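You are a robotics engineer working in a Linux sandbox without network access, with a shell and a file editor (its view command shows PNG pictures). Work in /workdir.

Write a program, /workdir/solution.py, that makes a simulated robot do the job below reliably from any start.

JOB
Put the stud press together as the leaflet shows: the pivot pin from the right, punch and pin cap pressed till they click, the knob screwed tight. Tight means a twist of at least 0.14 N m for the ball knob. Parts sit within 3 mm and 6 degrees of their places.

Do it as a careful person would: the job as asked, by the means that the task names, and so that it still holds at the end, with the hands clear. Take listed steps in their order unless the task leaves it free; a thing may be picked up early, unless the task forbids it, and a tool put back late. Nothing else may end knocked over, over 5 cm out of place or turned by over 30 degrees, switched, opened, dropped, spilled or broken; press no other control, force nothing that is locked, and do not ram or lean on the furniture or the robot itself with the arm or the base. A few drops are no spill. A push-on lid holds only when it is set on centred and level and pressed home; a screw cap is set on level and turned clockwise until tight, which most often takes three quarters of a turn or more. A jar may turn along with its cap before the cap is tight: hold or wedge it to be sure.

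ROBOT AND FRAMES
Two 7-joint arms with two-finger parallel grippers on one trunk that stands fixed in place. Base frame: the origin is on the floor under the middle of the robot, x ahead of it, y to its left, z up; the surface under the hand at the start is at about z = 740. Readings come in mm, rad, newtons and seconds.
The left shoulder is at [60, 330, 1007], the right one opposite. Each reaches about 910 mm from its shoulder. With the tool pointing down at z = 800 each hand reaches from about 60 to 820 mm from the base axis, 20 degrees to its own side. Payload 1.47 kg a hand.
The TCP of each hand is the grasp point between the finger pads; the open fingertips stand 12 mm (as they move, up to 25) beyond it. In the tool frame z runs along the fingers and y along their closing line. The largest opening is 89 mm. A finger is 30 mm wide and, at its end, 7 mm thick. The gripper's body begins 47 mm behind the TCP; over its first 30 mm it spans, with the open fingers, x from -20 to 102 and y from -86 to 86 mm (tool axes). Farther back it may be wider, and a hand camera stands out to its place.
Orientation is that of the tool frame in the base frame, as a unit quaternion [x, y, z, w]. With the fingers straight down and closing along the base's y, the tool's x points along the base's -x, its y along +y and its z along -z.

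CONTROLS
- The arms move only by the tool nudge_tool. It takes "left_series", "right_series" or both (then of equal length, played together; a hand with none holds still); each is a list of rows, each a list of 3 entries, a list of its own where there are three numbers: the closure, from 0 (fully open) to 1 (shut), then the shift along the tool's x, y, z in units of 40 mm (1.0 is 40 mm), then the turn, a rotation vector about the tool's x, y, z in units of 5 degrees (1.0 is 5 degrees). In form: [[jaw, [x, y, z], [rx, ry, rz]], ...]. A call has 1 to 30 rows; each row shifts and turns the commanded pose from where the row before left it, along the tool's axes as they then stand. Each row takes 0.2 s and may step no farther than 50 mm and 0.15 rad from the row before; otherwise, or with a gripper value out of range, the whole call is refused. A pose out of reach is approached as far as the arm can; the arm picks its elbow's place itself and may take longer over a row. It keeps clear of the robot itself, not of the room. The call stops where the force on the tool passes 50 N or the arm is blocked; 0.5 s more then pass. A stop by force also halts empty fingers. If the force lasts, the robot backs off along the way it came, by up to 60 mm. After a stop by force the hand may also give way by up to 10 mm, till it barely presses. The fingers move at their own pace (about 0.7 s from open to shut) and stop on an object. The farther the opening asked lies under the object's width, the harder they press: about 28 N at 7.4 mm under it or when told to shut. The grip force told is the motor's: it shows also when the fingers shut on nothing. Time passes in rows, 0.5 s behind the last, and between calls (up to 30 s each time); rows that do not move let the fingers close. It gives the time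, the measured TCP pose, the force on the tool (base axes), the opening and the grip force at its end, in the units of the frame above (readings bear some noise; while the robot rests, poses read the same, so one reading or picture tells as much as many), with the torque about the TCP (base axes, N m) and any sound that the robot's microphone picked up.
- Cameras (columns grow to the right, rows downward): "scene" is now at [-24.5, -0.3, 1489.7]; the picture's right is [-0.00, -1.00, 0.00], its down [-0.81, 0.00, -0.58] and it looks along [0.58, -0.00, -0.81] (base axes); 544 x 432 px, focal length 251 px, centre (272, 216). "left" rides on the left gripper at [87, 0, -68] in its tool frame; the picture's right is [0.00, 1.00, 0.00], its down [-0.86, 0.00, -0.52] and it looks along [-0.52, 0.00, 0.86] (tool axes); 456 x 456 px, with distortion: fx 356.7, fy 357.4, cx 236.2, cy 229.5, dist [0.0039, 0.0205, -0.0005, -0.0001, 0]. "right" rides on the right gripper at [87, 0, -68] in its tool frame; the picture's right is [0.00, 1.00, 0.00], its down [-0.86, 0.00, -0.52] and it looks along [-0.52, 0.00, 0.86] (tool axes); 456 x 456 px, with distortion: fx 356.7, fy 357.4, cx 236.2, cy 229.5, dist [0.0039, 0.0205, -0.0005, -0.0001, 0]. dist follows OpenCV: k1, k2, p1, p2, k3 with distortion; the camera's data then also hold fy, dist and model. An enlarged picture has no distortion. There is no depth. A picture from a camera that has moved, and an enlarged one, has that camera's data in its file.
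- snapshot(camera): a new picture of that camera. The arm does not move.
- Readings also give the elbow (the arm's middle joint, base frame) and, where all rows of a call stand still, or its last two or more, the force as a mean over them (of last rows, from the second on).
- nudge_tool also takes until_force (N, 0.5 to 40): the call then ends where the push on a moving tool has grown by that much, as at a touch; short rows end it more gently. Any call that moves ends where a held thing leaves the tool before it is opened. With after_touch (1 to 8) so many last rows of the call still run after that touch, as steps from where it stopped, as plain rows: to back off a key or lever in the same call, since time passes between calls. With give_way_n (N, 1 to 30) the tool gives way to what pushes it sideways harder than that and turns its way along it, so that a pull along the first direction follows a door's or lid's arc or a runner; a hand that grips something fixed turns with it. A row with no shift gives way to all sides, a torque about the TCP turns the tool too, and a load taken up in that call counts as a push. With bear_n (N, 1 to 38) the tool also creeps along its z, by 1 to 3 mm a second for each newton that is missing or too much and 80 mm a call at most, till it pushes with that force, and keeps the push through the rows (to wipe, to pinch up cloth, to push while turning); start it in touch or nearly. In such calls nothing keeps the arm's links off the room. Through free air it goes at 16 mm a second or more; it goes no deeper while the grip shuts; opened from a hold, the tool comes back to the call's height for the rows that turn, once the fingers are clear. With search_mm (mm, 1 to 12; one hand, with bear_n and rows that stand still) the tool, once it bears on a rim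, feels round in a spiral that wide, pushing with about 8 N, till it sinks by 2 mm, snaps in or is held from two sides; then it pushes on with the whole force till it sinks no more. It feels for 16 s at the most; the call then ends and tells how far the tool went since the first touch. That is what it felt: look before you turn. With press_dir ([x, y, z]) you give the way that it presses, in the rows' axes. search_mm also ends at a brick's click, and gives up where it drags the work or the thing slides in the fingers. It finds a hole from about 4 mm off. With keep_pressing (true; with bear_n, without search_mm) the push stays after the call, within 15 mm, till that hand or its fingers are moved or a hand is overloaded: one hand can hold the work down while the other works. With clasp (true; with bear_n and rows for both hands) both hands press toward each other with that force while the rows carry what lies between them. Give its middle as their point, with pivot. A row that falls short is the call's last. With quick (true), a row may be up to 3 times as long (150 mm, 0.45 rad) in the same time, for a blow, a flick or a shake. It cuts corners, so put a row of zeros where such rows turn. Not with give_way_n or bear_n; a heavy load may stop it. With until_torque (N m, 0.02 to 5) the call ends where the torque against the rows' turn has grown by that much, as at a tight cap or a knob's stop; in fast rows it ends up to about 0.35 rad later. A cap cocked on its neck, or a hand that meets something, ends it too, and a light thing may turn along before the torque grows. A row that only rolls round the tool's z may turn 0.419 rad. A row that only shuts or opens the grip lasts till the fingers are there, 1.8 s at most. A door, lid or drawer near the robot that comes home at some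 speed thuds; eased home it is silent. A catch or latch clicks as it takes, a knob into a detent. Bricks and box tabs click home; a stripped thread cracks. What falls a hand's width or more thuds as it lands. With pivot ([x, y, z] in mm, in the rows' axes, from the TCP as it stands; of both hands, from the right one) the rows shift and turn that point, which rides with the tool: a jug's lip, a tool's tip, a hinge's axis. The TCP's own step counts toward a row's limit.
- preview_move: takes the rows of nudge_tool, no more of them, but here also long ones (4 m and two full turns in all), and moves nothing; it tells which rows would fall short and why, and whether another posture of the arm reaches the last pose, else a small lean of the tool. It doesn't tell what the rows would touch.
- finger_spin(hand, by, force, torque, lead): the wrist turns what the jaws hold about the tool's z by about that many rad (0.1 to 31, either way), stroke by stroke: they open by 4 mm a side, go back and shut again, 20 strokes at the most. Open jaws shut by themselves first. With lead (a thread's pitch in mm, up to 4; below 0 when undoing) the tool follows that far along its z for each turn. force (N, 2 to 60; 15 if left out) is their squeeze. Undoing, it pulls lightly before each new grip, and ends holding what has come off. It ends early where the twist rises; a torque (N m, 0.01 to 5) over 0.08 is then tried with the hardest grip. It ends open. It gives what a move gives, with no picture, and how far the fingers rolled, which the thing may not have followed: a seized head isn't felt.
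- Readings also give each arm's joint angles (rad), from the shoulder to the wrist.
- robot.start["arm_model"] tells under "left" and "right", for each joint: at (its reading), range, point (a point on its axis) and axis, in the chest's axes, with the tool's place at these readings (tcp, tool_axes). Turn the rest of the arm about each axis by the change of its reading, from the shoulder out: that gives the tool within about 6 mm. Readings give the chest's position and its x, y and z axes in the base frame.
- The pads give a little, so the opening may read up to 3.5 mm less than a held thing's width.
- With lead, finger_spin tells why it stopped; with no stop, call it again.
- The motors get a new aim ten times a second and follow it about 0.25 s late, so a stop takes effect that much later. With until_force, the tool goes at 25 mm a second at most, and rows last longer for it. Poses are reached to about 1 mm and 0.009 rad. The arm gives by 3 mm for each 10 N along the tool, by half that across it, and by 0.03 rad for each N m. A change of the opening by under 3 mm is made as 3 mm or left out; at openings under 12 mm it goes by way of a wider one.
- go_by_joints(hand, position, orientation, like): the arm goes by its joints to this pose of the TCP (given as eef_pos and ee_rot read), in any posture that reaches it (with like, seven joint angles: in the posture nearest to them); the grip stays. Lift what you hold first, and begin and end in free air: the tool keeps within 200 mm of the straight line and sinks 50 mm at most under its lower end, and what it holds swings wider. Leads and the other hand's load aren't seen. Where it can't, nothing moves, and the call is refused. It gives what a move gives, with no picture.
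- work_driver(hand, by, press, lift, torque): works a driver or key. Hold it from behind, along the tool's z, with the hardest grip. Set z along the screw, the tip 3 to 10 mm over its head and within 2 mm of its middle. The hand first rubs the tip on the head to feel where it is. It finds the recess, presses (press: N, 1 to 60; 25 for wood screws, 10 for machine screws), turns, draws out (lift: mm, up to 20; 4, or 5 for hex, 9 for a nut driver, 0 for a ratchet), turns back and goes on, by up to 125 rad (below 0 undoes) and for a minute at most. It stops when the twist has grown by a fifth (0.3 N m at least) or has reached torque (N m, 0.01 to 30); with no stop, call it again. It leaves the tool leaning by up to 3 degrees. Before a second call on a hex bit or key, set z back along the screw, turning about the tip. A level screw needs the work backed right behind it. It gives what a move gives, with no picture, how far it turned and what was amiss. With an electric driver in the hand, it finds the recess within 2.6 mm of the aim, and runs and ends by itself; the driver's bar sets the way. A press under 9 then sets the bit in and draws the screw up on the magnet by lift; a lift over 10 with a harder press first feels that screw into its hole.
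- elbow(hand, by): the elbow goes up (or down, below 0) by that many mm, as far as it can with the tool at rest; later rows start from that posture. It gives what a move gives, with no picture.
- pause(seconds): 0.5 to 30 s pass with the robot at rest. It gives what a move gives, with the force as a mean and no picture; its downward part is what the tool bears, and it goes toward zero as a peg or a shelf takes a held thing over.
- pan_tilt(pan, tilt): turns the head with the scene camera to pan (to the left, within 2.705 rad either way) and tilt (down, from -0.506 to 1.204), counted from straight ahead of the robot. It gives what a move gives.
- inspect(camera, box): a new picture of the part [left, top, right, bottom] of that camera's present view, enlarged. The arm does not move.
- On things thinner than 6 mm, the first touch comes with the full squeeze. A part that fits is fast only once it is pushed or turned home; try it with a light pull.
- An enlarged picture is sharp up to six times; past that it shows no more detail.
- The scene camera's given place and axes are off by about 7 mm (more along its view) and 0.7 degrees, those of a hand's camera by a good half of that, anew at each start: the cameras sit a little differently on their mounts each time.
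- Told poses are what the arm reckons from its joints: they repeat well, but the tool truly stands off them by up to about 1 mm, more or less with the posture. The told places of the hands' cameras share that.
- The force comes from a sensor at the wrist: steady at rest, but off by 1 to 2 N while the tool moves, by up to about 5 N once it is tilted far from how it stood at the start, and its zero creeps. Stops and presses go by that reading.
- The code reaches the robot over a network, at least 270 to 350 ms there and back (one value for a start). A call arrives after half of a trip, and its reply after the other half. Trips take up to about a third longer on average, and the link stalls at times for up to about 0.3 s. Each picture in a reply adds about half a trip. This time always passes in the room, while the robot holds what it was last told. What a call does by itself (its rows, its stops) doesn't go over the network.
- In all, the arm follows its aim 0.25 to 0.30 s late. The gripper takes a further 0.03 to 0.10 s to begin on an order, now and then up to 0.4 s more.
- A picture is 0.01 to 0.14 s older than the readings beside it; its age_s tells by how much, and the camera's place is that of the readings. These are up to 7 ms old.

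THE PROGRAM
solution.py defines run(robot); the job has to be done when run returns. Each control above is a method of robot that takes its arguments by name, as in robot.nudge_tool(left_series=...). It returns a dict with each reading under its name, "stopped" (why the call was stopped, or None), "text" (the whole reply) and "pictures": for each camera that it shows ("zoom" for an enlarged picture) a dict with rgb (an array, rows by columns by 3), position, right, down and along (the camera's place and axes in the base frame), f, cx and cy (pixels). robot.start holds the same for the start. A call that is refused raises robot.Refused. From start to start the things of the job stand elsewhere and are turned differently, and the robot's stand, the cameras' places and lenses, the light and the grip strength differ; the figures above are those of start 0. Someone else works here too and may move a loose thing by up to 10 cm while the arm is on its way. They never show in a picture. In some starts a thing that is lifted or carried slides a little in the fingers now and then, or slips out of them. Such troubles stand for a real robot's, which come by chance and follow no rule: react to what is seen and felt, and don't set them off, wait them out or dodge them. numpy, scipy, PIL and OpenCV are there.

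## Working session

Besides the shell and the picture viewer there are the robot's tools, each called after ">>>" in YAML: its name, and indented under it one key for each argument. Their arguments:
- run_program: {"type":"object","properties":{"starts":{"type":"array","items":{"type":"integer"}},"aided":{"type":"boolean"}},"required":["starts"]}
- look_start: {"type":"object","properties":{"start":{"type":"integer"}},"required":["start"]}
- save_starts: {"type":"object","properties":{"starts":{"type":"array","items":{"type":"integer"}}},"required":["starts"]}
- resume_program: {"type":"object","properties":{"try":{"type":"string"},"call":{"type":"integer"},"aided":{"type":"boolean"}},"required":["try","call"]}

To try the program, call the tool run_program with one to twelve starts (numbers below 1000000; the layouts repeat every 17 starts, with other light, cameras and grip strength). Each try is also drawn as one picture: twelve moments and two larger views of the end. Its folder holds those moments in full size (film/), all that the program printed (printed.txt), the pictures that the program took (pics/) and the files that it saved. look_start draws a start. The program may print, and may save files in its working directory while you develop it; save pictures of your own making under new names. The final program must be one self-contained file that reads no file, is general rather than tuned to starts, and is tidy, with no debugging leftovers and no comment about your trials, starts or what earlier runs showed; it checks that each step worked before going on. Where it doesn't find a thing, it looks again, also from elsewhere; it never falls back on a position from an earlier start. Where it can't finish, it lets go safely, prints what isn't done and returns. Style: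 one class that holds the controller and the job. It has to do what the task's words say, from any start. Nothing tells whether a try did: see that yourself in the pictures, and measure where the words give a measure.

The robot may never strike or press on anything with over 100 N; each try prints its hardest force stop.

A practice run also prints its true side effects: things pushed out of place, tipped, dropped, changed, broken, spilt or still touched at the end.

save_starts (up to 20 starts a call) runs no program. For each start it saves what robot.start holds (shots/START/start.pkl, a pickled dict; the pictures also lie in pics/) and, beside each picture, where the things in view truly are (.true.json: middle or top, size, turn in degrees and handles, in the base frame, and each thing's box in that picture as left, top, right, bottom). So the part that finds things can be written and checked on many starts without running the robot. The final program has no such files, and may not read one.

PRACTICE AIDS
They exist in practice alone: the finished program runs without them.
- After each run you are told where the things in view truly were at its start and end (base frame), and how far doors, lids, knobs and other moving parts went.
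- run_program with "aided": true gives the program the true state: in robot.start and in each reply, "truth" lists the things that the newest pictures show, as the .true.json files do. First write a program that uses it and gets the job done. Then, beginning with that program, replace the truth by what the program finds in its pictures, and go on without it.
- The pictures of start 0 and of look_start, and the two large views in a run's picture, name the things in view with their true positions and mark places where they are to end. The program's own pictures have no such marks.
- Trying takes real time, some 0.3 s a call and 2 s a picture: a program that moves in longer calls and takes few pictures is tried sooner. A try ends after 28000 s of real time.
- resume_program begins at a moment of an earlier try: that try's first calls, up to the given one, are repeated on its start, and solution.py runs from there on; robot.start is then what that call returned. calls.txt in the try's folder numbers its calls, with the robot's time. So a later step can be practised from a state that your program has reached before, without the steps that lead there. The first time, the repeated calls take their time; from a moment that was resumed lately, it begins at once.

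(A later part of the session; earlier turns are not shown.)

```bash
cd /workdir && wc -l src/*.py dev/kinslip.py dev/devbase.py && cat src/a_geom.py
```

```text
   420 src/a_geom.py
   355 src/b_arm.py
   460 src/c_eye.py
   586 src/d_job.py
     4 src/z_run.py
    65 dev/kinslip.py
   100 dev/devbase.py
  1990 total
"""Puts the stud press together with two arms, in the order of its leaflet.

The press and its parts are found by laying models of their edges on the cameras' pictures.  Each part is
gripped, turned over between the hands if need be, measured again in the fingers, fitted by feel and checked.

Lengths are in mm.  Everything is planned in the station frame: its origin lies on the board's top, where
the ram's axis meets it when the press is first seen; x points from the lever's knob to the fork, y to the
left and z up.  A part's own z axis is the way in which it is pushed home.
"""
import collections
import itertools
from types import SimpleNamespace

import cv2
import numpy as np
from numpy.linalg import inv, norm
from scipy.optimize import least_squares
from scipy.spatial import ConvexHull
from scipy.spatial.transform import Rotation


# ---------------------------------------------------------------- geometry

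def pose(at=(0, 0, 0), turn=(0, 0, 0)):
    """A 4x4 pose from a position and a rotation vector in degrees, or a stack of such poses."""
    out = np.zeros(np.broadcast_shapes(np.shape(at), np.shape(turn))[:-1] + (4, 4))
    out[..., :3, :3] = Rotation.from_rotvec(np.radians(turn)).as_matrix()
    out[..., :3, 3], out[..., 3, 3] = at, 1
    return out


def carry(frame, points):
    """Points moved by one pose, or by each pose of a stack."""
    return points @ np.swapaxes(frame[..., :3, :3], -1, -2) + (
        frame[:3, 3] if frame.ndim == 2 else frame[:, None, :3, 3])


def unit(vector):
    return np.asarray(vector, float) / np.maximum(norm(vector, axis=-1, keepdims=True), 1e-9)


def angle(a, b):
    """The angle between two directions, in degrees."""
    return np.degrees(np.arccos(np.clip(unit(a) @ unit(b), -1, 1)))


def realigned(old, new):
    """A round part's new pose, spun about its axis so that it differs least from the old one."""
    turn = unit(np.cross(old[:3, 2], new[:3, 2])) * angle(old[:3, 2], new[:3, 2])
    return pose(new[:3, 3], turn) @ pose(-old[:3, 3]) @ old


def box(x, y, z, frame=np.eye(4), fillet=0.0):
    """A box between the given ends along each axis."""
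    ends = np.array([x, y, z], float)
    return 'box', frame @ pose(ends.mean(1)), np.r_[abs(ends[:, 1] - ends[:, 0]) / 2, fillet]


def lathe(profile, frame=np.eye(4)):
    """A body of revolution about z; its profile lists (z, radius) with z rising on the outside."""
    return 'lathe', frame, np.array(profile, float)


def hull(corners):
    """The convex body with these corners."""
    return 'hull', np.eye(4), ConvexHull(corners)


def moved(things, frame):
    """Shapes or solids moved by a pose."""
    return [(kind, frame @ at, data) for kind, at, data in things]


def solids(shapes, frame=np.eye(4)):
    """Shapes as boxes and cylinders: (kind, pose, half sizes)."""
    out = []
    for kind, at, data in shapes:
        if kind == 'hull':
            kind, at, data = box(*zip(data.min_bound, data.max_bound), at)
        if kind == 'box':
            out.append((kind, frame @ at, data[:3]))
            continue
        for (z0, r0), (z1, r1) in zip(data, data[1:]):
            if z1 > z0 and min(r0, r1) > 0:
                middle = frame @ at
                middle[:3, 3] += middle[:3, 2] * (z0 + z1) / 2
                out.append(('cylinder', middle, np.array([min(r0, r1)] * 2 + [(z1 - z0) / 2])))
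    return out


def distance(points, things, far=80.0):
    """The signed distance of each point from the nearest solid, up to far."""
    flat = points.reshape(-1, 3).astype(np.float32)
    out = np.full(len(flat), far, np.float32)
    low, high = flat.min(0) - far, flat.max(0) + far
    for kind, at, half in things:
        reach = abs(at[:3, :3]) @ half
        if (at[:3, 3] + reach < low).any() or (at[:3, 3] - reach > high).any():
            continue
        at = at.astype(np.float32)
        x, y, z = abs(at[:3, :3].T @ flat.T - (at[:3, 3] @ at[:3, :3])[:, None])
        if kind == 'ball':
            np.minimum(out, np.sqrt(x * x + y * y + z * z) - float(half[0]), out=out)
            continue
        if kind == 'cylinder':
            x = np.sqrt(x * x + y * y)
            y = np.full_like(x, -far)
        x, y, z = x - float(half[0]), y - float(half[1]), z - float(half[2])
        outside = np.sqrt(np.maximum(x, 0) ** 2 + np.maximum(y, 0) ** 2 + np.maximum(z, 0) ** 2)
        np.minimum(out, outside + np.minimum(np.maximum(np.maximum(x, y), z), 0), out=out)
    return out.reshape(points.shape[:-1])


def skin(things, step):
    """Points on the surfaces of solids, about step apart."""
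    out = []
    for kind, at, half in things:
        axes = [np.linspace(-h, h, int(2 * h / step) + 2) for h in half]
        if kind == 'box':
            grid = np.stack(np.meshgrid(*axes), -1).reshape(-1, 3)
            grid = grid[np.isclose(abs(grid), half).any(1)]
        else:
            round_ = np.linspace(0, 2 * np.pi, max(8, int(6.3 * half[0] / step)), endpoint=False)
            grid = np.array([[half[0] * np.cos(a), half[0] * np.sin(a), z] for a in round_ for z in axes[2]])
        out.append(carry(at, grid))
    return np.vstack(out)


def cover(points, eye, things, shrink=0.3):
    """The share of the way from each point to the eye at which it leaves the last solid; 0 if it is free."""
    out = np.zeros(len(points))
    for kind, at, half in things:
        start = (points - at[:3, 3]) @ at[:3, :3]
        ray = (eye - at[:3, 3]) @ at[:3, :3] - start + 1e-7
        size = half - np.minimum(shrink, half / 2)
        low, high = (-size - start) / ray, (size - start) / ray
        near, far = np.minimum(low, high), np.maximum(low, high)
        if kind != 'box':
            n = 2 if kind == 'cylinder' else 3
            a, b = (ray[:, :n] ** 2).sum(1), (start[:, :n] * ray[:, :n]).sum(1)
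            root = np.sqrt(np.maximum(b * b - a * ((start[:, :n] ** 2).sum(1) - size[0] ** 2), 0))
            near[:, :n], far[:, :n] = ((-b - root) / a)[:, None], ((-b + root) / a)[:, None]
        far = np.minimum(far.min(1), 1)
        out = np.maximum(out, far * (near.max(1) < far))
    return out


def outline(shapes, eye, step):
    """Points and tangents of the edges and silhouettes that the shapes show to the eye."""
    points, tangents = [np.zeros((0, 3))], [np.zeros((0, 3))]

    def line(at, a, b):
        count = int(norm(b - a) / step + 0.7)
        share = (np.arange(count)[:, None] + 0.5) / max(count, 1)
        points.append(carry(at, a + share * (b - a)))
        tangents.append(np.tile(at[:3, :3] @ unit(b - a), (count, 1)))

    for kind, at, data in shapes:
        local = (eye - at[:3, 3]) @ at[:3, :3]
        if kind == 'hull':
            for (face, corner), beside in np.ndenumerate(data.neighbors):
                planes = data.equations[[face, beside]]
                if face < beside and angle(*planes[:, :3]) > 1 and (planes @ np.r_[local, 1]).max() > 0:
                    line(at, *data.points[np.delete(data.simplices[face], corner)])
            continue
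        if kind == 'box':
            core, fillet = data[:3] - data[3], data[3]
            for axis, one, two in itertools.product(range(3), (-1, 1), (-1, 1)):
                sign, along = np.roll([0, one, two], axis), np.eye(3)[axis]
                facing = (sign * local > data[:3]).sum()
                if facing:
                    out = unit(sign if facing == 2 else np.cross(along, local - sign * core))
                    middle = sign * core + out * np.sign(out @ sign) * fillet
                    line(at, middle - along * core, middle + along * core)
            continue
        slopes = unit(np.diff(data, axis=0))
        for i, (z, r) in enumerate(data):
            faces = slopes[max(i - 1, 0):i + 1]
            turn = np.linspace(0, 2 * np.pi, int(6.3 * r / step), endpoint=False)
            out = np.c_[np.cos(turn), np.sin(turn), 0 * turn]
            rim = out * r + [0, 0, z]
            front = [((out * dz - [0, 0, dr]) * (local - rim)).sum(1) > 0 for dz, dr in faces]
            smooth = len(faces) == 2 and faces[0] @ faces[1] > 0.9
            seen = front[0] ^ front[-1] if smooth else front[0] | front[-1]
            points.append(carry(at, rim[seen]))
            tangents.append(np.c_[-out[:, 1], out[:, 0], 0 * turn][seen] @ at[:3, :3].T)
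        for (z0, r0), (z1, r1) in zip(data, data[1:]):
            if z1 - z0 > 2:
                cosine = (r0 + (r1 - r0) / (z1 - z0) * (local[2] - z0)) / max(norm(local[:2]), 1e-6)
                for side in (-1, 1) if abs(cosine) < 1 else ():
                    turn = np.arctan2(local[1], local[0]) + side * np.arccos(cosine)
                    out = np.array([np.cos(turn), np.sin(turn), 0])
                    line(at, out * r0 + [0, 0, z0], out * r1 + [0, 0, z1])
    points, tangents = np.vstack(points), np.vstack(tangents)
    seen = cover(points, eye, solids(shapes), 1.2) == 0
    return points[seen], tangents[seen]


def fingertip(width):
    """How far the fingertips stand beyond the TCP at this opening."""
    return np.sqrt(55 ** 2 - (width / 2 - 9) ** 2) - 30.3


def gripper(width):
    """The two pads, and the rest of the hand, in the tool frame."""
    tip, half = fingertip(width), width / 2
    pads, rest = [], [
        box((-21, 25), (-52, 52), (-85, -46)), box((-38, 38), (-52, 52), (-165, -85)),
        box((-54, -28), (-21, 21), (-118, -80)), box((70, 109), (-13, 13), (-100, -60)),
        box((38, 88), (-6, 6), (-128, -85))]
    knuckle = 51 + 0.39 * width
    for s in (-1, 1):
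        pads.append(box((-15.5, 15.5), (s * half, s * (half + 6.5)), (tip - 39, tip)))
        rest += [box((-8, 8), (s * (half + 6.5), s * (half + 13)), (tip - 39, tip - 7)),
                 box((-14, 14), (s * half, s * (half + 19)), (-48, tip - 39)),
                 box((-7, 7), (s * (half + 19), s * knuckle), (-50 - 0.35 * width, tip - 54))]
    return pads, rest


def pointing(at, along, camera):
    """A tool pose from the fingers' direction and the side on which the camera is to ride."""
    out, across = pose(at), unit(np.cross(along, camera))
    out[:3, :3] = np.c_[np.cross(across, unit(along)), across, unit(along)]
    return out


def grasp(tilt, x, z, along=0.0):
    """A part's pose in the tool frame: the point along its axis lies at x, z between the pads."""
    return pose((x, 0, z), (0, tilt, 0)) @ pose((0, 0, -along))


# ---------------------------------------------------------------- pictures

def picture(camera, data, arms=()):
    """A view: one picture with its camera's data, the arms as they stood, and room for derived maps."""
    told = pose(data['position'])
    told[:3, :3] = Rotation.from_matrix(np.c_[data['right'], data['down'], data['along']]).as_matrix()
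    rgb = cv2.GaussianBlur(np.array(data['rgb'], np.float32), (0, 0), 0.8) + 2
    return SimpleNamespace(
        camera=camera, arms=arms, told=told, rgb=rgb, image=np.sqrt(rgb * (120 / np.median(rgb))) * 16, maps={},
        f=float(data['f']), centre=np.array([data['cx'], data['cy']], np.float32) - 0.5,
        size=np.array(rgb.shape[1::-1]))


def project(view, points):
    """The pixels of points that are given in the camera's frame."""
    return points[..., :2] / np.maximum(points[..., 2:], 1) * view.f + view.centre


def inside(view, pixels, margin=0):
    return ((pixels > margin) & (pixels < view.size - 1 - margin)).all(-1)


def sample(view, values, pixels):
    """A map's values at some pixels; the map's border stands for all that lies outside."""
    x, y = (np.clip(pixels[..., i] + 0.5, 0, view.size[i] - 1).astype(np.int32) for i in (0, 1))
    return values.reshape((-1,) + values.shape[2:]).take(y * view.size[0] + x, axis=0)


def edge_map(view, blur):
    """The edges' directions as doubled angles, spread over about blur pixels."""
    blur = 1.5 ** round(np.log(np.clip(blur, 0.7, 25)) / np.log(1.5))
    if 'edges' not in view.maps:
        x, y = (cv2.Sobel(view.image, -1, i, 1 - i, scale=1 / 8) for i in (1, 0))
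        xx, yy, xy = (x * x).sum(2), (y * y).sum(2), (x * y).sum(2)
        view.maps['edges'] = np.dstack([yy - xx, -2 * xy]) / (cv2.dilate(xx + yy, np.ones((3, 3))) + 25)[..., None]
    if blur not in view.maps:
        near, wide = (cv2.GaussianBlur(view.maps['edges'], (0, 0), blur * k) for k in (1, 3))
        spread = (near - 0.6 * wide) * 1.3 * np.hypot(1, blur)
        spread /= np.maximum(norm(spread, axis=2, keepdims=True), 1)
        spread[[0, -1]] = spread[:, [0, -1]] = 0
        view.maps[blur] = spread.astype(np.float32)
    return view.maps[blur]


def tint_map(view, colour, white):
    """How much each pixel looks like a colour, from 0 to 1."""
    key = colour, *white
    if key not in view.maps:
        r, g, b = np.log(view.rgb / white).transpose(2, 0, 1)
        sign = {'red': r - g - 0.55, 'green': np.minimum(g - r - 0.12, g - b + 0.1),
                'yellow': np.minimum(g - b - 0.68, g - r + 0.6), 'white': np.minimum(b + 0.7, b - r + 0.65),
                'black': np.minimum(-0.45 - g, 0.25 - abs(r - g)),
                'steel': np.minimum(0.27 - abs(r - g - 0.07), g - b + 0.15)}[colour]
        view.maps[key] = cv2.GaussianBlur(np.clip(sign * 5 + 0.5, 0, 1), (0, 0), 1.5)
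    return view.maps[key]


def nearest_edges(view, pixels, normals, reach):
    """How far along its normal each pixel lies from an edge, and how clear that edge is."""
    steps = np.arange(-reach - 1, reach + 1.1, 0.5)
    profile = 0
    for aside in (-2, 0, 2):
        at = pixels[:, None] + normals[:, None] * steps[:, None] + normals[:, None, ::-1] * [aside, -aside]
        profile += cv2.remap(view.image, at.astype(np.float32), None, cv2.INTER_CUBIC,
                             borderMode=cv2.BORDER_REPLICATE) / 3
    slope = norm(profile[:, 2:] - profile[:, :-2], axis=2)
    before, here, after, steps = slope[:, :-2], slope[:, 1:-1], slope[:, 2:], steps[2:-2]
    peaks = (here >= before) * (here > after) * np.minimum(here, 12)
    best = np.arange(len(pixels)), (peaks * np.exp(-1.4 * (steps / reach) ** 2)).argmax(1)
    bend = np.minimum(before - 2 * here + after, -1e-6)
    return steps[best[1]] + np.clip(0.25 * (before - after)[best] / bend[best], -0.5, 0.5), peaks[best] / 12


# ---------------------------------------------------------------- the press and its parts

UP, DOWN = np.array([0.0, 0.0, 1.0]), (180, 0, 0)
SIDE = {'left': 1, 'right': -1}
TABLE, PLINTH, HOLDER = -9.0, 21.0, 41.2  # the heights of their tops
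PIVOT, LEVER_ARM, CHEEK = np.array([37.8, 0.0, 204.9]), 165.0, 14.6
BENCH_TOP = pose((0, 0, 749))  # stands for the station frame until the press has been found
WOOD = np.array([1.2, 1.0, 0.62])  # the board's colour
CAMERA = pose((87, 0, -68), (0, -31.16, 0)) @ pose(turn=(0, 0, 90))  # in the tool frame

# The press: its machined seat, guide and fork, its board with the holder, and the casting round them.
FRAME = [
    lathe([(36.7, 17.9), (52.1, 17.9), (52.1, 5.8)]),
    lathe([(121.8, 0), (121.8, 17.9), (158.5, 17.9), (158.5, 10.8)]),
    box((21.7, 55.7), (6.1, CHEEK), (157.5, 217.4), fillet=1.2),
    box((21.7, 55.7), (-CHEEK, -6.1), (157.5, 217.4), fillet=1.2),
    lathe([(CHEEK, 4.1), (CHEEK, 0)], pose(PIVOT, (90, 0, 0))),
    lathe([(CHEEK, 4.1), (CHEEK, 0)], pose(PIVOT, (-90, 0, 0)))]
BOARD = [box((-45, 115), (-211, -179), (0, HOLDER), fillet=0.5),
         box((-135, 144.7), (-244.4, 244.4), (TABLE, 0), fillet=1.8)]
CASTING = [
    box((-105, 125), (-55.2, 55.2), (0, PLINTH), fillet=4.5), box((-28, 110), (-37, 37), (PLINTH, 36.7)),
    box((14, 62), (-14, 14), (123, 157)), box((55, 88), (-14, 14), (100, 146)),
    box((62, 103), (-14, 14), (36, 112)), box((52, 62), (-14, 14), (36, 46)),
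    box((29.7, 55.7), (-6.1, 6.1), (157, 194.2)), box((48.7, 55.7), (-6.1, 6.1), (194.2, 210))]
RING = [lathe([(0, 18.5), (4.3, 18.5), (4.3, 13.3)], pose((77.8, 122.6, 0)))]

# What the arms keep off: the leaflet on its stand, the bench, and the work that lies to each side of the board.
LEAFLET = [box((0, 1), (-210, 210), (0, 297), pose((-96, 0, 0), (0, 26.8, 0))), box((-50, 97), (-210, 210), (0, 80)),
           box((0, 80), (-210, 210), (80, 180))]
BENCH = [box((-260, 700), (-1500, 1500), (-100, TABLE))]
NEIGHBOURS = [
    box((-185, 285), (-522, -268), (TABLE, 32)), box((-170, 270), (-505, -290), (TABLE, 62)),
    box((-90, 125), (282, 478), (TABLE, 36)), box((20, 200), (-800, -560), (TABLE, 90)),
    box((230, 700), (-1200, -520), (TABLE, 280))]

# The parts in the leaflet's order, the holder's sockets, and the parts' places on the press.
SHAPES = {
    'die': [lathe([(-12, 0), (-12, 11.3), (-11.3, 12), (0, 12), (0, 6), (10.5, 6), (12, 4.6), (12, 0)])],
    'spring': [lathe([(-26, 11), (-26, 13), (0, 13), (0, 11)])],
    'ram': [lathe([(-10, 0), (-10, 13), (-9, 14), (0, 14), (0, 9.5), (84.5, 9.5), (86, 8), (86, 4.4)])],
    'punch': [lathe([(-14, 0), (-10.8, 8.9), (0, 8.9), (0, 4), (10, 4), (11, 3), (11, 0)])],
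    'lever': [hull([(x, y, s * z) for x, z in ((-9.9, 1.5), (-8.9, 4.6), (-6, 10), (LEVER_ARM - 10, 10))
                    for y in (-6, 6) for s in (-1, 1)]),
              lathe([(-22, 0), (-22, 3), (-21, 4), (-10, 4), (-10, 10.3), (-8.3, 12), (10, 12), (10, 0)],
                    pose((LEVER_ARM, 0, 0))),
              lathe([(6, 4.2), (6, 0)], pose(turn=(90, 0, 0))), lathe([(6, 4.2), (6, 0)], pose(turn=(-90, 0, 0)))],
    'pin': [lathe([(-13.3, 0), (-13.3, 9), (-12.3, 10), (0, 10), (0, 4), (30, 4), (30, 3), (40, 3), (40, 0)])],
    'cap': [lathe([(-15, 0), (-15, 7), (-13, 9), (0, 9), (0, 3.5)])],
    'knob': [lathe([(-22 - 17 * np.cos(a), 17 * np.sin(a)) for a in np.radians(range(0, 141, 20))]
                   + [(0, 11), (0, 4)])]}
COILS = [lathe([(z + dz, r) for z in np.linspace(-25, -1, 6) for dz, r in ((-0.9, 11.5), (0, 13), (0.9, 11.5))])]
SOCKETS = {'die': pose((-20, -195, HOLDER), DOWN), 'punch': pose((35, -195, HOLDER), DOWN),
           'pin': pose((90, -195, HOLDER), DOWN)}
GOALS = {
    'die': pose((0, 0, 52.1), DOWN), 'spring': pose((0, 0, 158.5), DOWN), 'ram': pose((0, 0, 184.5), DOWN),
    'punch': pose((0, 0, 98.5)), 'lever': pose(PIVOT, (0, 180, 0)),
    'pin': pose(PIVOT - [0, CHEEK, 0], (-90, 0, 0)), 'cap': pose(PIVOT + [0, CHEEK, 0], (90, 0, 0)),
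    'knob': pose(PIVOT + [-LEVER_ARM, 0, 10], DOWN)}

# How far before its place each part is lined up, and which of its points a camera has to see there.
HOVER = {'die': 17, 'spring': 10, 'ram': 92, 'punch': -3.5, 'lever': 30, 'pin': 46, 'cap': 16, 'knob': 18}
WATCHED = {'die': [(0, 0, 8), (0, 0, -3)], 'spring': [(0, 0, -2), (0, 0, -13)], 'ram': [(0, 0, 15), (0, 0, 80)],
           'punch': [(0, 0, 6)], 'lever': [(25, 0, -10), (60, 0, 0)], 'pin': [(0, 0, -3)], 'cap': [(0, 0, -3)],
           'knob': [(0, 0, -3), (0, 0, -12)]}

SPARE = 12       # how much wider than a part the fingers open on their way to it
ARM_MARGIN = 30  # the room that the robot demands between its arms
TWIST = 0.2      # N m with which the knob is tightened
PARKED = np.array([1.5, -1.3, -0.65, 2.0, -0.8, 2.2, -2.35])  # either arm's joints, with its elbow out
NO_PLAN = SimpleNamespace(cost=np.inf, path=None)

# Grips as (the part's pose in the tool frame, its width there), the preferred ones first.  A part can be
# fitted from a grip on its head; a grip on its stem serves to pass it to the other hand the right way round.
HEAD_GRIPS = {
    'die': [(grasp(*hold), 24) for hold in ((-70, -20.2, 16), (-80, -18.7, 15), (-90, -17, 15), (0, 0, 26.5),
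                                            (-60, -17, 20), (60, 17, 20), (90, 17, 16))],
    'spring': [(grasp(0, x, 32), 26) for x in (0, -8, 8)]
              + [(grasp(tilt * s, 18 * s, z), 26) for tilt, z in ((90, 16), (70, 21)) for s in (-1, 1)],
    'ram': [(grasp(0, 0, 25.5), 28)],
    'punch': [(grasp(90, 18, 17.5), 17.6), (grasp(0, 0, 26.5), 17.6), (grasp(-90, -18, 17.5), 17.6)]
             + [(grasp(65 * s, 16 * s, 21), 17.6) for s in (-1, 1)],
    'lever': [(pose((-s * x, 0, 17), (0, 0, 90 - 90 * s)), 12) for x in (75, 105, 130) for s in (-1, 1)]
             + [(pose((-x, 0, 20), (90 * s, 0, 0)), 20) for x in (90, 120) for s in (-1, 1)],
    'pin': [(grasp(0, 0, 26.5), 20)] + [(grasp(tilt * s, 17.5 * s, 17.5), 20) for tilt in (80, 90) for s in (-1, 1)],
    'cap': [(grasp(0, x, z), 18) for x in (0, -9, 9, -12, 12) for z in (31.5, 27)]
           + [(grasp(90 * s, 17.5 * s, 18.5), 18) for s in (-1, 1)],
    'knob': [(grasp(0, x, 13, -22), 34) for x in (0, -8, 8)]}
STEM_GRIPS = {
    'die': [(grasp(180, 0, 26.5), 12)],
    'ram': [(grasp(180, 0, 0, 86), 19)]
           + [(grasp(tilt * s, 0, z, along), 19)
              for tilt, z, along in ((87, 16, 36), (87, 16, 55), (135, 8, 68)) for s in (-1, 1)],
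    'punch': [(grasp(180, 0, 26.5), 8)],
    'pin': [(grasp(180, 0, 0, 40), 8), (grasp(80, 0, 20.2, 24), 8), (grasp(-80, 0, 20.2, 24), 8)],
    'cap': [(grasp(180, x, 18.5), 18) for x in (0, -9, 9)],
    'knob': [(grasp(-tilt, x, 16, -22), 34) for tilt in (40, 50) for x in (0, -6)]}

# What the eye goes by: shapes, colour, points that have this colour, and the tilts at which a thing rests.
LOOKS = {
    'press': (FRAME + CASTING[:1] + BOARD + RING, 'green', [(0, 0, 140), (20, 0, 36), (40, 10, 180)], [0]),
    'frame': (FRAME + CASTING[:1], 'green', [(0, 0, 140), (20, 0, 36), (40, 10, 180)], [0]),
    'leaflet': (LEAFLET[:1], 'white', [(-78, y, 10) for y in (-200, -100, 0, 100, 200)], [0]),
    'lever': (SHAPES['lever'], 'red', [(x, 0, 0) for x in (10, 60, 110, 150)], [180, 90, -90]),
    'knob': (SHAPES['knob'], 'black', [(0, 0, -22)], [180, 107]),
    'cap': (SHAPES['cap'], 'yellow', [(6, 0, -8), (-3, 5, -8), (-3, -5, -8)], [180, 0, 90]),
    'ram': (SHAPES['ram'], 'steel', [(0, 0, z) for z in (0, 25, 50, 77)], [0, 93, 65, 45, 180]),
    'spring': (COILS, 'steel', [(0, 0, -13)], [180, 90]),
    'die': (SHAPES['die'], 'yellow', [(0, 0, -6), (0, 0, 6)], [0, 90, 120]),
    'punch': (SHAPES['punch'], 'black', [(0, 0, -6), (0, 0, 3)], [90, 115]),
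    'pin': (SHAPES['pin'], 'steel', [(0, 0, -6), (0, 0, 20)], [0, 100])}
MIDDLES = {name: np.mean(look[2], 0) for name, look in LOOKS.items()}
ROUND = [name for name in SHAPES if name != 'lever']


# ---------------------------------------------------------------- the controller and the job
```

```bash
cd /workdir && sed -n 1,420p src/d_job.py
```

```text
    # ------------------------------------------------------------ taking parts

    def best(self, hand, paths, things, widths, extra=0.0, tries=24):
        """Of some paths the one with the most room and the best posture, as a plan."""
        if not len(paths):
            return NO_PLAN
        paths = np.array(paths)
        gaps = np.min([self.hand_gap(paths.reshape(-1, 4, 4), width, things) for width in widths], axis=0)
        gaps = gaps.reshape(len(paths), -1)
        costs = np.maximum(10 - gaps, 0).mean(1) * 0.25 + np.where(gaps.min(1) > 0.4, extra, np.inf)
        order = [i for i in np.argsort(costs)[:tries] if np.isfinite(costs[i])]
        plans = [SimpleNamespace(cost=costs[i] + cost, path=paths[i], posture=posture, opening=max(widths))
                 for i, (cost, posture) in zip(order, self.postures(hand, paths[order], things) if order else [])]
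        return min([NO_PLAN] + plans, key=lambda plan: plan.cost)

    def spins(self, name):
        """The turns about its axis after which a part looks the same."""
        return [pose(turn=(0, 0, turn)) for turn in range(0, 360, 15 if name in ROUND else 360)]

    def sag(self, name, tool, grip):
        """A cost for the weight of the heavy ram swinging it about the line between the pads."""
        return (name == 'ram') * abs(np.cross(carry(grip, MIDDLES[name]) - (0, 0, 15), tool[2, :3])[1]) / 15

    def plan_pick(self, hand, name, grip, width, at=None, things=None, alone=False):
        """A way to a grip on a part; alone: as if the other arm were parked."""
        at = self.place(name) if at is None else at
        paths = [[at @ spin @ inv(grip) @ pose((0, 0, -back)) for back in (55, 25, 0)] for spin in self.spins(name)]
        things = things or self.room(hand, [name], alone and not self.held)
        costs = np.array([self.sag(name, path[-1], grip) for path in paths])
        plan = self.best(hand, paths, things, (width + SPARE, width), costs)
        if plan.path is None and not self.holder(name):  # in a tight spot the fingers open less
            plan = self.best(hand, paths, things, (width + SPARE / 2.5, width), costs + 6)
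        return plan

    def plan_fit(self, hand, name, grip, width, alone=False):
        """A way to the part's place on which the hand's camera can see it."""
        paths, blind, backs = [], [], (HOVER[name], min(HOVER[name], 0))
        mouth = carry(self.goals[name], UP * -5)
        for spin in self.spins(name)[::12 if name == 'knob' else 1]:  # jaws across the lever can centre it
            hover, home = (self.goals[name] @ pose((0, 0, -back)) @ spin @ inv(grip) for back in backs)
            paths.append([hover @ pose((0, 0, -45)), hover, home])
            blind.append(cover(mouth[None], (home @ CAMERA)[:3, 3], solids(FRAME, self.frame))[0])
        things = self.room(hand, [name] + ['ram'] * (name == 'punch'), alone)
        if name == 'punch':  # the other hand is to come down on the ram
            things += solids([lathe([(250, 130), (600, 130)], self.frame)])
        return self.best(hand, paths, things, (width + 8, width), 2.0 * np.sign(blind))

    def insist(self, planner, hand, name, grip, width):
        """A plan from a planner, whose search is random and so gets a few goes."""
        for _ in range(4):
            plan = planner(hand, name, grip, width)
            if plan.path is not None:
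                return plan
        raise RuntimeError(f'the {hand} hand finds no room for the {name}')

    def lose(self, name, trouble):
        """Gives a step up; the part has to be looked for again."""
        self.parts.pop(name, None)
        raise RuntimeError(trouble)

    def go_to(self, hand, name, plan):
        """Takes a hand to the start of a plan and looks at the part again; tells how far off it is."""
        self.open_to(hand, plan.opening)
        self.travel(hand, plan.path[0], plan.posture)
        before = self.place(name)
        if self.holder(name):
            self.measure(name, self.hands, (3, 1, 3), (2, 5, 2))
        elif name not in self.done and self.measure(name, [hand], (3, 3, 0.6), (0.5, 0.5, 4)).max() < 0.1:
            self.lose(name, f'the {name} is no longer where it was')
        return self.place(name) @ inv(before)

    def pick(self, hand, name, grip, width):
        """Takes a part from where it lies, or from the other hand."""
        giver, plan = self.holder(name), self.insist(self.plan_pick, hand, name, grip, width)
        target = self.go_to(hand, name, plan) @ plan.path[-1]
        self.slide(hand, target @ pose((0, 0, -35)))
        if not self.slide(hand, target, until_force=7):
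            self.lose(name, f'the {hand} hand met something on its way to the {name}')
        self.open_to(hand, 0)
        if not -4 < self.width(hand) - width < 3:
            self.lose(name, f'the {hand} hand missed the {name}')
        if giver:
            self.let_go(giver)
        self.held[hand] = name, grip
        self.parts.pop(name)

    def let_go(self, hand, back=50):
        """Opens a hand and backs it off its part."""
        name, grip = self.held.pop(hand)
        self.parts[name] = self.tool(hand) @ grip
        self.open_to(hand, self.width(hand) + SPARE)
        self.slide(hand, self.tool(hand) @ pose((0, 0, -back)), 12)

    def pass_over(self, giver, grips):
        """Holds a part out and takes it with the other hand in one of these grips; tells if there was a way."""
        taker, (name, grip) = self.other(giver), self.held[giver]
        offers = [pose((-30, 0, height), (-SIDE[giver] * pitch, 0, 0)) @ pose(turn=(0, 180, 0)) @ pose(turn=UP * roll)
                  for pitch, height in [(90, 290), (50, 290), (10, 290)] + [(135, 370)] * (name == 'ram')
                  for roll in range(0, 360, 45)]
        found = self.postures(giver, [[offer] for offer in offers], self.room(giver, alone=True))
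        droop = [3 * (name == 'ram') * ((offer @ grip)[:2, 2] ** 2).sum() + self.sag(name, offer, grip)
                 for offer in offers]
        choices = []
        for i in np.argsort([cost + sag for (cost, _), sag in zip(found, droop)]):
            cost, posture = found[i]
            if np.isfinite(cost) and sum(np.isfinite(choice[0]) for choice in choices) < 6:
                things = self.room(taker, alone=True) + self.body(giver, posture, ARM_MARGIN)
                choices += [(cost + droop[i] + 0.3 * k
                             + self.plan_pick(taker, name, *new, offers[i] @ grip, things).cost, i, k)
                            for k, new in enumerate(grips)]
        cost, i, k = min(choices + [(np.inf, 0, 0)])
        if np.isfinite(cost):
            self.park(taker)
            self.travel(giver, offers[i], found[i][1])
            self.pick(taker, name, *grips[k])
        return np.isfinite(cost)

    def lay_down(self, hand):
        """Sets what a hand holds down on a free spot of the board, or into its socket."""
        (name, grip), things = self.held[hand], self.room(hand)
        rests = self.resting(name, np.mgrid[-100:120:25, -150:220:25].reshape(2, -1).T, np.arange(0, 360, 30))
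        points = carry(rests, skin(solids(SHAPES[name]), 12))
        room = distance(points + UP * 14, solids(BOARD[:1]) + [t for t in self.fixtures() if t[2][1] < 200], 40).min(1)
        stable = (abs(rests[:, 2, 2]) > 0.99) | (rests[:, 2, 2] < 0)
        rests = rests[(room > 20) & stable & (abs(points[..., :2]).max(1) < (132, 240)).all(1)]
        tools = np.array([rest @ spin @ inv(grip) for rest in rests for spin in self.spins(name)]).reshape(-1, 4, 4)
        tools = list(self.rng.permutation(tools[tools[:, 2, 2] < -0.6])[:300])
        tools += [SOCKETS[name] @ spin @ inv(grip) for spin in self.spins(name) if name in SOCKETS]
        costs = np.array([norm(tool[:2, 3] + (60, 0)) / 100 + 3 * norm((tool @ grip)[:2, 2]) for tool in tools])
        paths = [[pose(UP * 55) @ tool, pose(UP * 5) @ tool] for tool in tools]
        plan = self.best(hand, paths, things, [self.width(hand) + SPARE], costs)
        if plan.path is None:
            raise RuntimeError(f'no room to lay the {name} down')
        self.travel(hand, plan.path[0], plan.posture)
        self.push_in(hand, pose(UP * -5) @ plan.path[1], -UP, 3, 6)
        self.slide(hand, pose(UP * -90) @ self.tool(hand), 1.5, until_force=3)
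        self.let_go(hand)

    def shove(self, name):
        """Pushes a part that no hand can take toward more room, with the shut fingers."""
        points = carry(self.parts[name], skin(solids(SHAPES[name]), 5))
        middle, floor = (points.min(0) + points.max(0)) / 2, points[:, 2].min()
        walls = [(kind, at, half) for kind, at, half in self.room('left', [name], True)
                 if at[2, 3] + abs(at[2, :3]) @ half > floor + 4]
        paths, costs = [], []
        for turn, length in itertools.product(range(0, 360, 15), (25, 50, 75, 100)):
            way, across = pose(turn=UP * turn)[:3, :2].T
            shifts = np.linspace(0, length, 8)[:, None] * way
            gaps = distance(points + shifts[:, None], walls).min(1)
            if gaps.min() < np.clip(gaps[0], -1, 3) - 1 or np.ptp(self.ground((middle + shifts)[:, :2])):
                continue
            rear = ((points[abs((points - middle) @ across) < 9] - middle) @ way).min()
            gain = distance(middle[None] + shifts[-1], walls, 45)[0] / 5 - length / 100
            for side, (camera, aside) in itertools.product((-1, 1), ((way, 0), (across, -11), (across, 11))):
                start = middle + way * (rear - 20) + across * aside + UP * (floor + 28 - middle[2])
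                paths.append([pointing(start + by, -UP, camera * side) for by in (UP * 55, 0, way * (length + 5))])
                costs.append(abs(aside) / 10 - gain)
        plans = {hand: self.best(hand, paths, self.room(hand, [name], True), [0], costs) for hand in self.hands}
        hand, plan = min(plans.items(), key=lambda pair: pair[1].cost)
        if plan.path is not None:
            self.park(self.other(hand))
            change = self.go_to(hand, name, plan)
            if self.slide(hand, change @ plan.path[1], until_force=5):
                self.slide(hand, change @ plan.path[2], 4, until_force=6)

    def fitting_grips(self, name, hands):
        """The grips from which these hands can fit a part, as (cost, hand, grip)."""
        grips = HEAD_GRIPS[name][:1 if name == 'pin' else None]  # the hand on the lever leaves room for no other
        ways = [(self.plan_fit(hand, name, *grip, True).cost + 0.8 * k, hand, grip)
                for hand in hands for k, grip in enumerate(grips)]
        return [way for way in ways if np.isfinite(way[0])]

    def easiest(self, name, ways):
        """Of some (cost, hand, grip) the hand and grip that take a part best; None if there's no room for any."""
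        costs = [np.inf if hand in self.held else cost + self.plan_pick(hand, name, *grip, alone=True).cost
                 for cost, hand, grip in ways]
        return ways[np.argmin(costs)][1:] if np.isfinite(min(costs + [np.inf])) else None

    def take_up(self, name, fitting):
        """Lifts a loose part in one of the fitting grips, or else in a grip from which it can be passed on."""
        way = self.easiest(name, fitting)
        if not way and not self.held:
            costs = {hand: min([cost for cost, fitter, _ in fitting if fitter == hand] + [8]) for hand in self.hands}
            stems = [(costs[self.other(hand)], hand, grip) for hand in self.hands for grip in STEM_GRIPS.get(name, [])]
            heads = [(costs[hand] + 4, hand, grip) for hand in self.hands for grip in HEAD_GRIPS[name]]
            way = self.easiest(name, stems + heads)
            if not way:
                self.shove(name)
        if not way:
            self.lose(name, f'no hand can take the {name}')
        hand, grip = way
        if not self.held:
            self.park(self.other(hand))
        self.pick(hand, name, *grip)
        if not self.slide(hand, pose(UP * 55) @ self.tool(hand), until_force=12):
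            self.let_go(hand)
            self.lose(name, f'the {name} is stuck')

    def fetch(self, name, hands):
        """Gets a part into one of these hands so that it can be fitted; tells the hand."""
        fitting, others = self.fitting_grips(name, hands), STEM_GRIPS.get(name, []) + HEAD_GRIPS[name]
        if not fitting:
            raise RuntimeError(f'no room to fit the {name}')
        finals = {hand: [grip for _, fitter, grip in fitting if fitter == hand] for hand in self.hands}
        for turn in range(8):
            if not self.holder(name):
                self.take_up(name, fitting)
            hand = self.holder(name)
            grip = self.held[hand][1]
            final = any(angle(grip[:3, 2], wanted[:3, 2]) < 12 and norm(grip[:3, 3] - wanted[:3, 3]) < 12
                        for wanted, _ in finals[hand])
            if final and any(self.plan_fit(hand, name, grip, self.width(hand), True).cost < np.inf for _ in range(3)):
                return hand
            if name == 'knob' or not (self.pass_over(hand, finals[self.other(hand)])
                                      or turn % 4 < 3 and self.pass_over(hand, others)):
                self.lay_down(hand)
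        raise RuntimeError(f"the {name} can't be gripped the right way")

    # ------------------------------------------------------------ fitting parts

    def tool_for(self, name, back):
        """The tool's pose that holds a part so many mm before its place."""
        hand, goal = self.holder(name), self.goals[name] @ pose((0, 0, -back))
        return (realigned(self.place(name), goal) if name in ROUND else goal) @ inv(self.held[hand][1])

    def sits(self, name, short=0):
        """Whether a part is in its place, or in line and no more than so many mm short of it."""
        off = inv(self.goals[name]) @ self.place(name)
        off[2, 3] -= np.clip(off[2, 3], -short, 0)
        if name == 'knob':  # it goes along with the lever's side play
            off[1, 3] /= 3
        return norm(off[:3, 3]) < (3.5 if name == 'spring' else 2.7) and angle(off[:3, 2], UP) < 6

    def present(self, name, backs=(20, 0), focus=None):
        """Holds a part in line before its place, as the cameras see it from each distance back."""
        hand = self.holder(name)
        helper = self.other(hand)
        if helper not in self.held:
            self.park(helper)
        plan = self.insist(self.plan_fit, hand, name, self.held[hand][1], self.width(hand))
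        self.travel(hand, plan.path[0], plan.posture)
        self.slide(hand, plan.path[1] @ pose((0, 0, -backs[0])))
        if helper not in self.held:
            swept = [solid for tool in plan.path for solid in solids(sum(gripper(self.width(hand) + SPARE), []), tool)]
            points = np.vstack([carry(at, np.array(WATCHED[name])) for at in (self.place(name), self.goals[name])])
            self.watch(helper, points, points[0] - (self.tool(hand) @ CAMERA)[:3, 3], swept, name)
        if name == 'knob':
            self.measure('lever', self.plain, (0.5, 1.5, 0.7), (0.5, 0.5, 1), ((130, 0, -10), 62))
            self.goals[name] = pose(carry(self.parts['lever'], np.array([LEVER_ARM, 0, -10])), DOWN)
        for back, size in zip(backs, (1, 0.4)):
            if size < 1:
                self.slide(hand, self.tool_for(name, HOVER[name]) @ pose((0, 0, -back)), 8)
            self.measure(name, self.plain, np.multiply((3, 1, 3), size), np.multiply((1.5, 4, 1.5), size), focus)
            if angle(self.place(name)[:3, 2], self.goals[name][:3, 2]) > 13:
                raise RuntimeError(f'the {name} has turned in the fingers')
        self.slide(hand, self.tool_for(name, HOVER[name]) @ pose((0, 0, -backs[-1])), 8)

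    def feel_depth(self, name):
        """Sets a part's tip on the face beside its hole, which tells how far off the hand's camera sees it."""
        hand, goal = self.holder(name), self.goals[name]
        start, beside = self.tool_for(name, HOVER[name]), pose(UP * -10)
        self.slide(hand, beside @ start)
        if not self.slide(hand, beside @ self.tool_for(name, HOVER[name] - 14), 1, until_force=2.5):
            tip = carry(self.place(name), UP * SHAPES[name][0][2][-1, 0])
            sight = tip - (self.tool(hand) @ CAMERA)[:3, 3]
            short = (goal[:3, 3] - tip) @ goal[:3, 2]
            self.put(name, pose(sight * np.clip(short, -5, 5) / (sight @ goal[:3, 2])) @ self.place(name))
        self.slide(hand, beside @ start)
        self.slide(hand, self.tool_for(name, HOVER[name]))

    def push_in(self, hand, home, axis, force, slack, pitch=0.45, mate=None):
        """Takes the tool along an axis to a pose; where it meets a rim, it tries again a little to each side.

        A mate is (hand, near, far, farther): that hand holds what the rims from near to far before home belong to,
        and does the searching there; from far to farther the two hands take turns.
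        """
        across = np.linalg.svd([axis])[2][1:]
        rim, middle, aside, tries = np.inf, np.zeros(3), np.zeros(3), 0
        while tries < 25:
            self.slide(hand, pose(aside + axis * 2.5) @ home, 1.5, until_force=force)
            short = (home[:3, 3] - self.tool(hand)[:3, 3]) @ axis
            if short < slack:
                return True
            if short < rim - 1.5:
                rim, middle, tries, rest = short, aside, 0, mate and self.tool(mate[0])
            tries += 1
            shift = pitch * np.sqrt(tries) * np.array([np.cos(2.4 * tries), np.sin(2.4 * tries)]) @ across
            shared = bool(mate) and mate[1] < rim < mate[3 - tries % 2]
            aside = middle + shift * (not shared)
            self.slide(hand, pose(aside - axis * (rim + 2)) @ home)
            if mate and mate[1] < rim < mate[3]:
                self.slide(mate[0], pose(shift * shared) @ rest)
        return False

    def seat(self, name, force=4, slack=1.5, **options):
        """Pushes a part that is in line into its place."""
        hand, axis = self.holder(name), self.goals[name][:3, 2]
        if not self.push_in(hand, self.tool_for(name, 0), axis, force, slack, **options):
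            raise RuntimeError(f"the {name} doesn't go in")

    def check(self, name, short=0):
        """Makes sure that the cameras see a part in its place; if they don't, one looks from close by."""
        for again in False, True:
            self.parts[name] = self.goals[name]
            if again:
                self.clear()
                self.follow_frame()
                hand = 'left' if name == 'cap' or 'right' in self.held else 'right'
                self.watch(hand, carry(self.goals[name], np.array(WATCHED[name], float)), name=name)
            seen = self.measure(name, self.plain, (1.5,) * 3, (2,) * 3).max() > 0.1
            if seen and self.sits(name, short):
                if name in ('spring', 'ram'):
                    self.parts[name] = self.goals[name]
                return
        if name in self.done:
            self.done.remove(name)
        if not seen:
            del self.parts[name]
        raise RuntimeError(f"the {name} isn't in its place")

    def resists(self, hand, way):
        """Whether what a hand holds stands a light pull."""
        start = self.tool(hand)
        free = self.slide(hand, pose(way * 6) @ start, 1, until_force=3)
        self.slide(hand, start, 2)
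        return not free

    def together(self, *rows):
        """Moves both hands at once through rows of {hand: shift}."""
        self.aim.clear()
        self.call('nudge_tool', **{
            hand + '_series': [[self.jaw[hand], (row[hand] @ self.tool(hand)[:3, :3] / 40).tolist(), [0, 0, 0]]
                               for row in rows] for hand in self.hands})

    def touch(self, hand, name):
        """Sets the shut fingertips on a part's head and takes the part as far home as it goes freely."""
        short = max((self.goals[name] - self.parts[name])[:3, 3] @ self.goals[name][:3, 2], 0)
        plan = self.insist(self.plan_pick, hand, name, grasp(0, 0, fingertip(0) - SHAPES[name][0][2][0, 0]), 0)
        self.open_to(hand, 0)
        self.travel(hand, plan.path[0], plan.posture)
        self.slide(hand, plan.path[-1] @ pose((0, 0, -8)))
        self.slide(hand, plan.path[-1] @ pose((0, 0, short + 3)), 1.5, until_force=2.5)

    # ------------------------------------------------------------ the leaflet's steps

    def drop_in(self, name):
        """Sets the die, the spring or the ram into its place from above."""
        hand = self.fetch(name, self.hands)
        self.present(name)
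        self.seat(name, slack=12 if name == 'ram' else 1.5, pitch=0.6)  # the ram's weight takes it home
        self.let_go(hand)
        self.check(name)

    def fit_punch(self, name):
        """One hand holds the punch under the lifted ram, the other sets the ram down on it, and both push."""
        if self.holder(name):  # a push in vain leaves it too deep between the pads
            self.pass_over(self.holder(name), STEM_GRIPS[name])
        hand = self.fetch(name, self.hands)
        helper = self.other(hand)
        self.present(name, (30,))
        self.pick(helper, 'ram', *HEAD_GRIPS['ram'][0])
        outside, raised, clicks = self.tool(hand), pose(UP * 19) @ self.tool(helper), self.clicks
        try:
            self.slide(helper, raised, 8)
            if not (self.slide(hand, self.tool_for(name, HOVER[name]), 6, until_force=6)
                    and self.push_in(helper, self.tool_for('ram', -HOVER[name]), -UP, 4, 3.5)):
                raise RuntimeError("the punch doesn't enter the ram")
            # Pushed slowly the punch would slide in the pads, so the push is a brisk one with a run-up.
            self.together({hand: UP * -2, helper: UP * 7})
            self.together({hand: UP * 24, helper: UP * -30}, {hand: UP * -22, helper: UP * 18})
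            if self.clicks == clicks:
                raise RuntimeError("the punch doesn't click")
            self.fast.add(name)
            self.let_go(hand, 30)
        except RuntimeError:
            self.slide(helper, raised, 8)
            self.slide(hand, outside)
            raise
        finally:
            if helper in self.held:
                self.slide(helper, self.tool_for('ram', -1), 4, until_force=4)
                self.let_go(helper)
            self.parts['ram'] = self.goals['ram']
        self.check(name)

    def fit_lever(self, name):
        """The left hand slides the lever lengthwise into the fork and holds it while the right one sets the pin."""
        if self.plan_pick('right', 'pin', *HEAD_GRIPS['pin'][0]).path is None:  # it goes back into its socket first
            for hand in list(self.held):
                self.lay_down(hand)
            self.lay_down(self.fetch('pin', ['right']))
        hand, focus = self.fetch(name, ['left']), ((20, 0, 0), 60)
        self.present(name, focus=focus)
        for shift in (-33, 0, 30), (-33, 0, 3):
            self.slide(hand, pose(shift) @ self.tool_for(name, 0), 10)
        self.measure(name, self.plain, (1.5, 0.5, 1.5), (0.5, 2.5, 0.5), focus)
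        if not self.push_in(hand, pose((-2.5, 0, 3)) @ self.tool_for(name, 0), self.frame[:3, 0], 2.5, 2.5, 0.4):
            raise RuntimeError("the lever doesn't go into the fork")
        for _ in range(3):
            self.measure(name, self.plain, (0.5, 0.3, 1), (0.5, 2, 0.3), focus)
            self.slide(hand, self.tool_for(name, 0), 1)
            self.fetch('pin', ['right'])
            self.present('pin', (4, 0))
            self.feel_depth('pin')
            if (self.push_in('right', self.tool_for('pin', 0), self.frame[:3, 1], 2.5, 1.5, 0.35, (hand, 12, 26, 34))
                    and self.resists(hand, -self.frame[:3, 0])):
                break
            self.slide('right', self.tool_for('pin', HOVER['pin'] + 20), 5)
        else:
            raise RuntimeError("the pin doesn't go in")
        self.fast.add(name)
        self.let_go('right')
        self.let_go(hand)
        self.check('pin', 5)
        self.check(name)

    def fit_cap(self, name):
        """The left hand sets the cap on the pin's tip; then the fingertips of both hands squeeze the two."""
        placed = not self.holder(name) and self.sits(name, 4)
```

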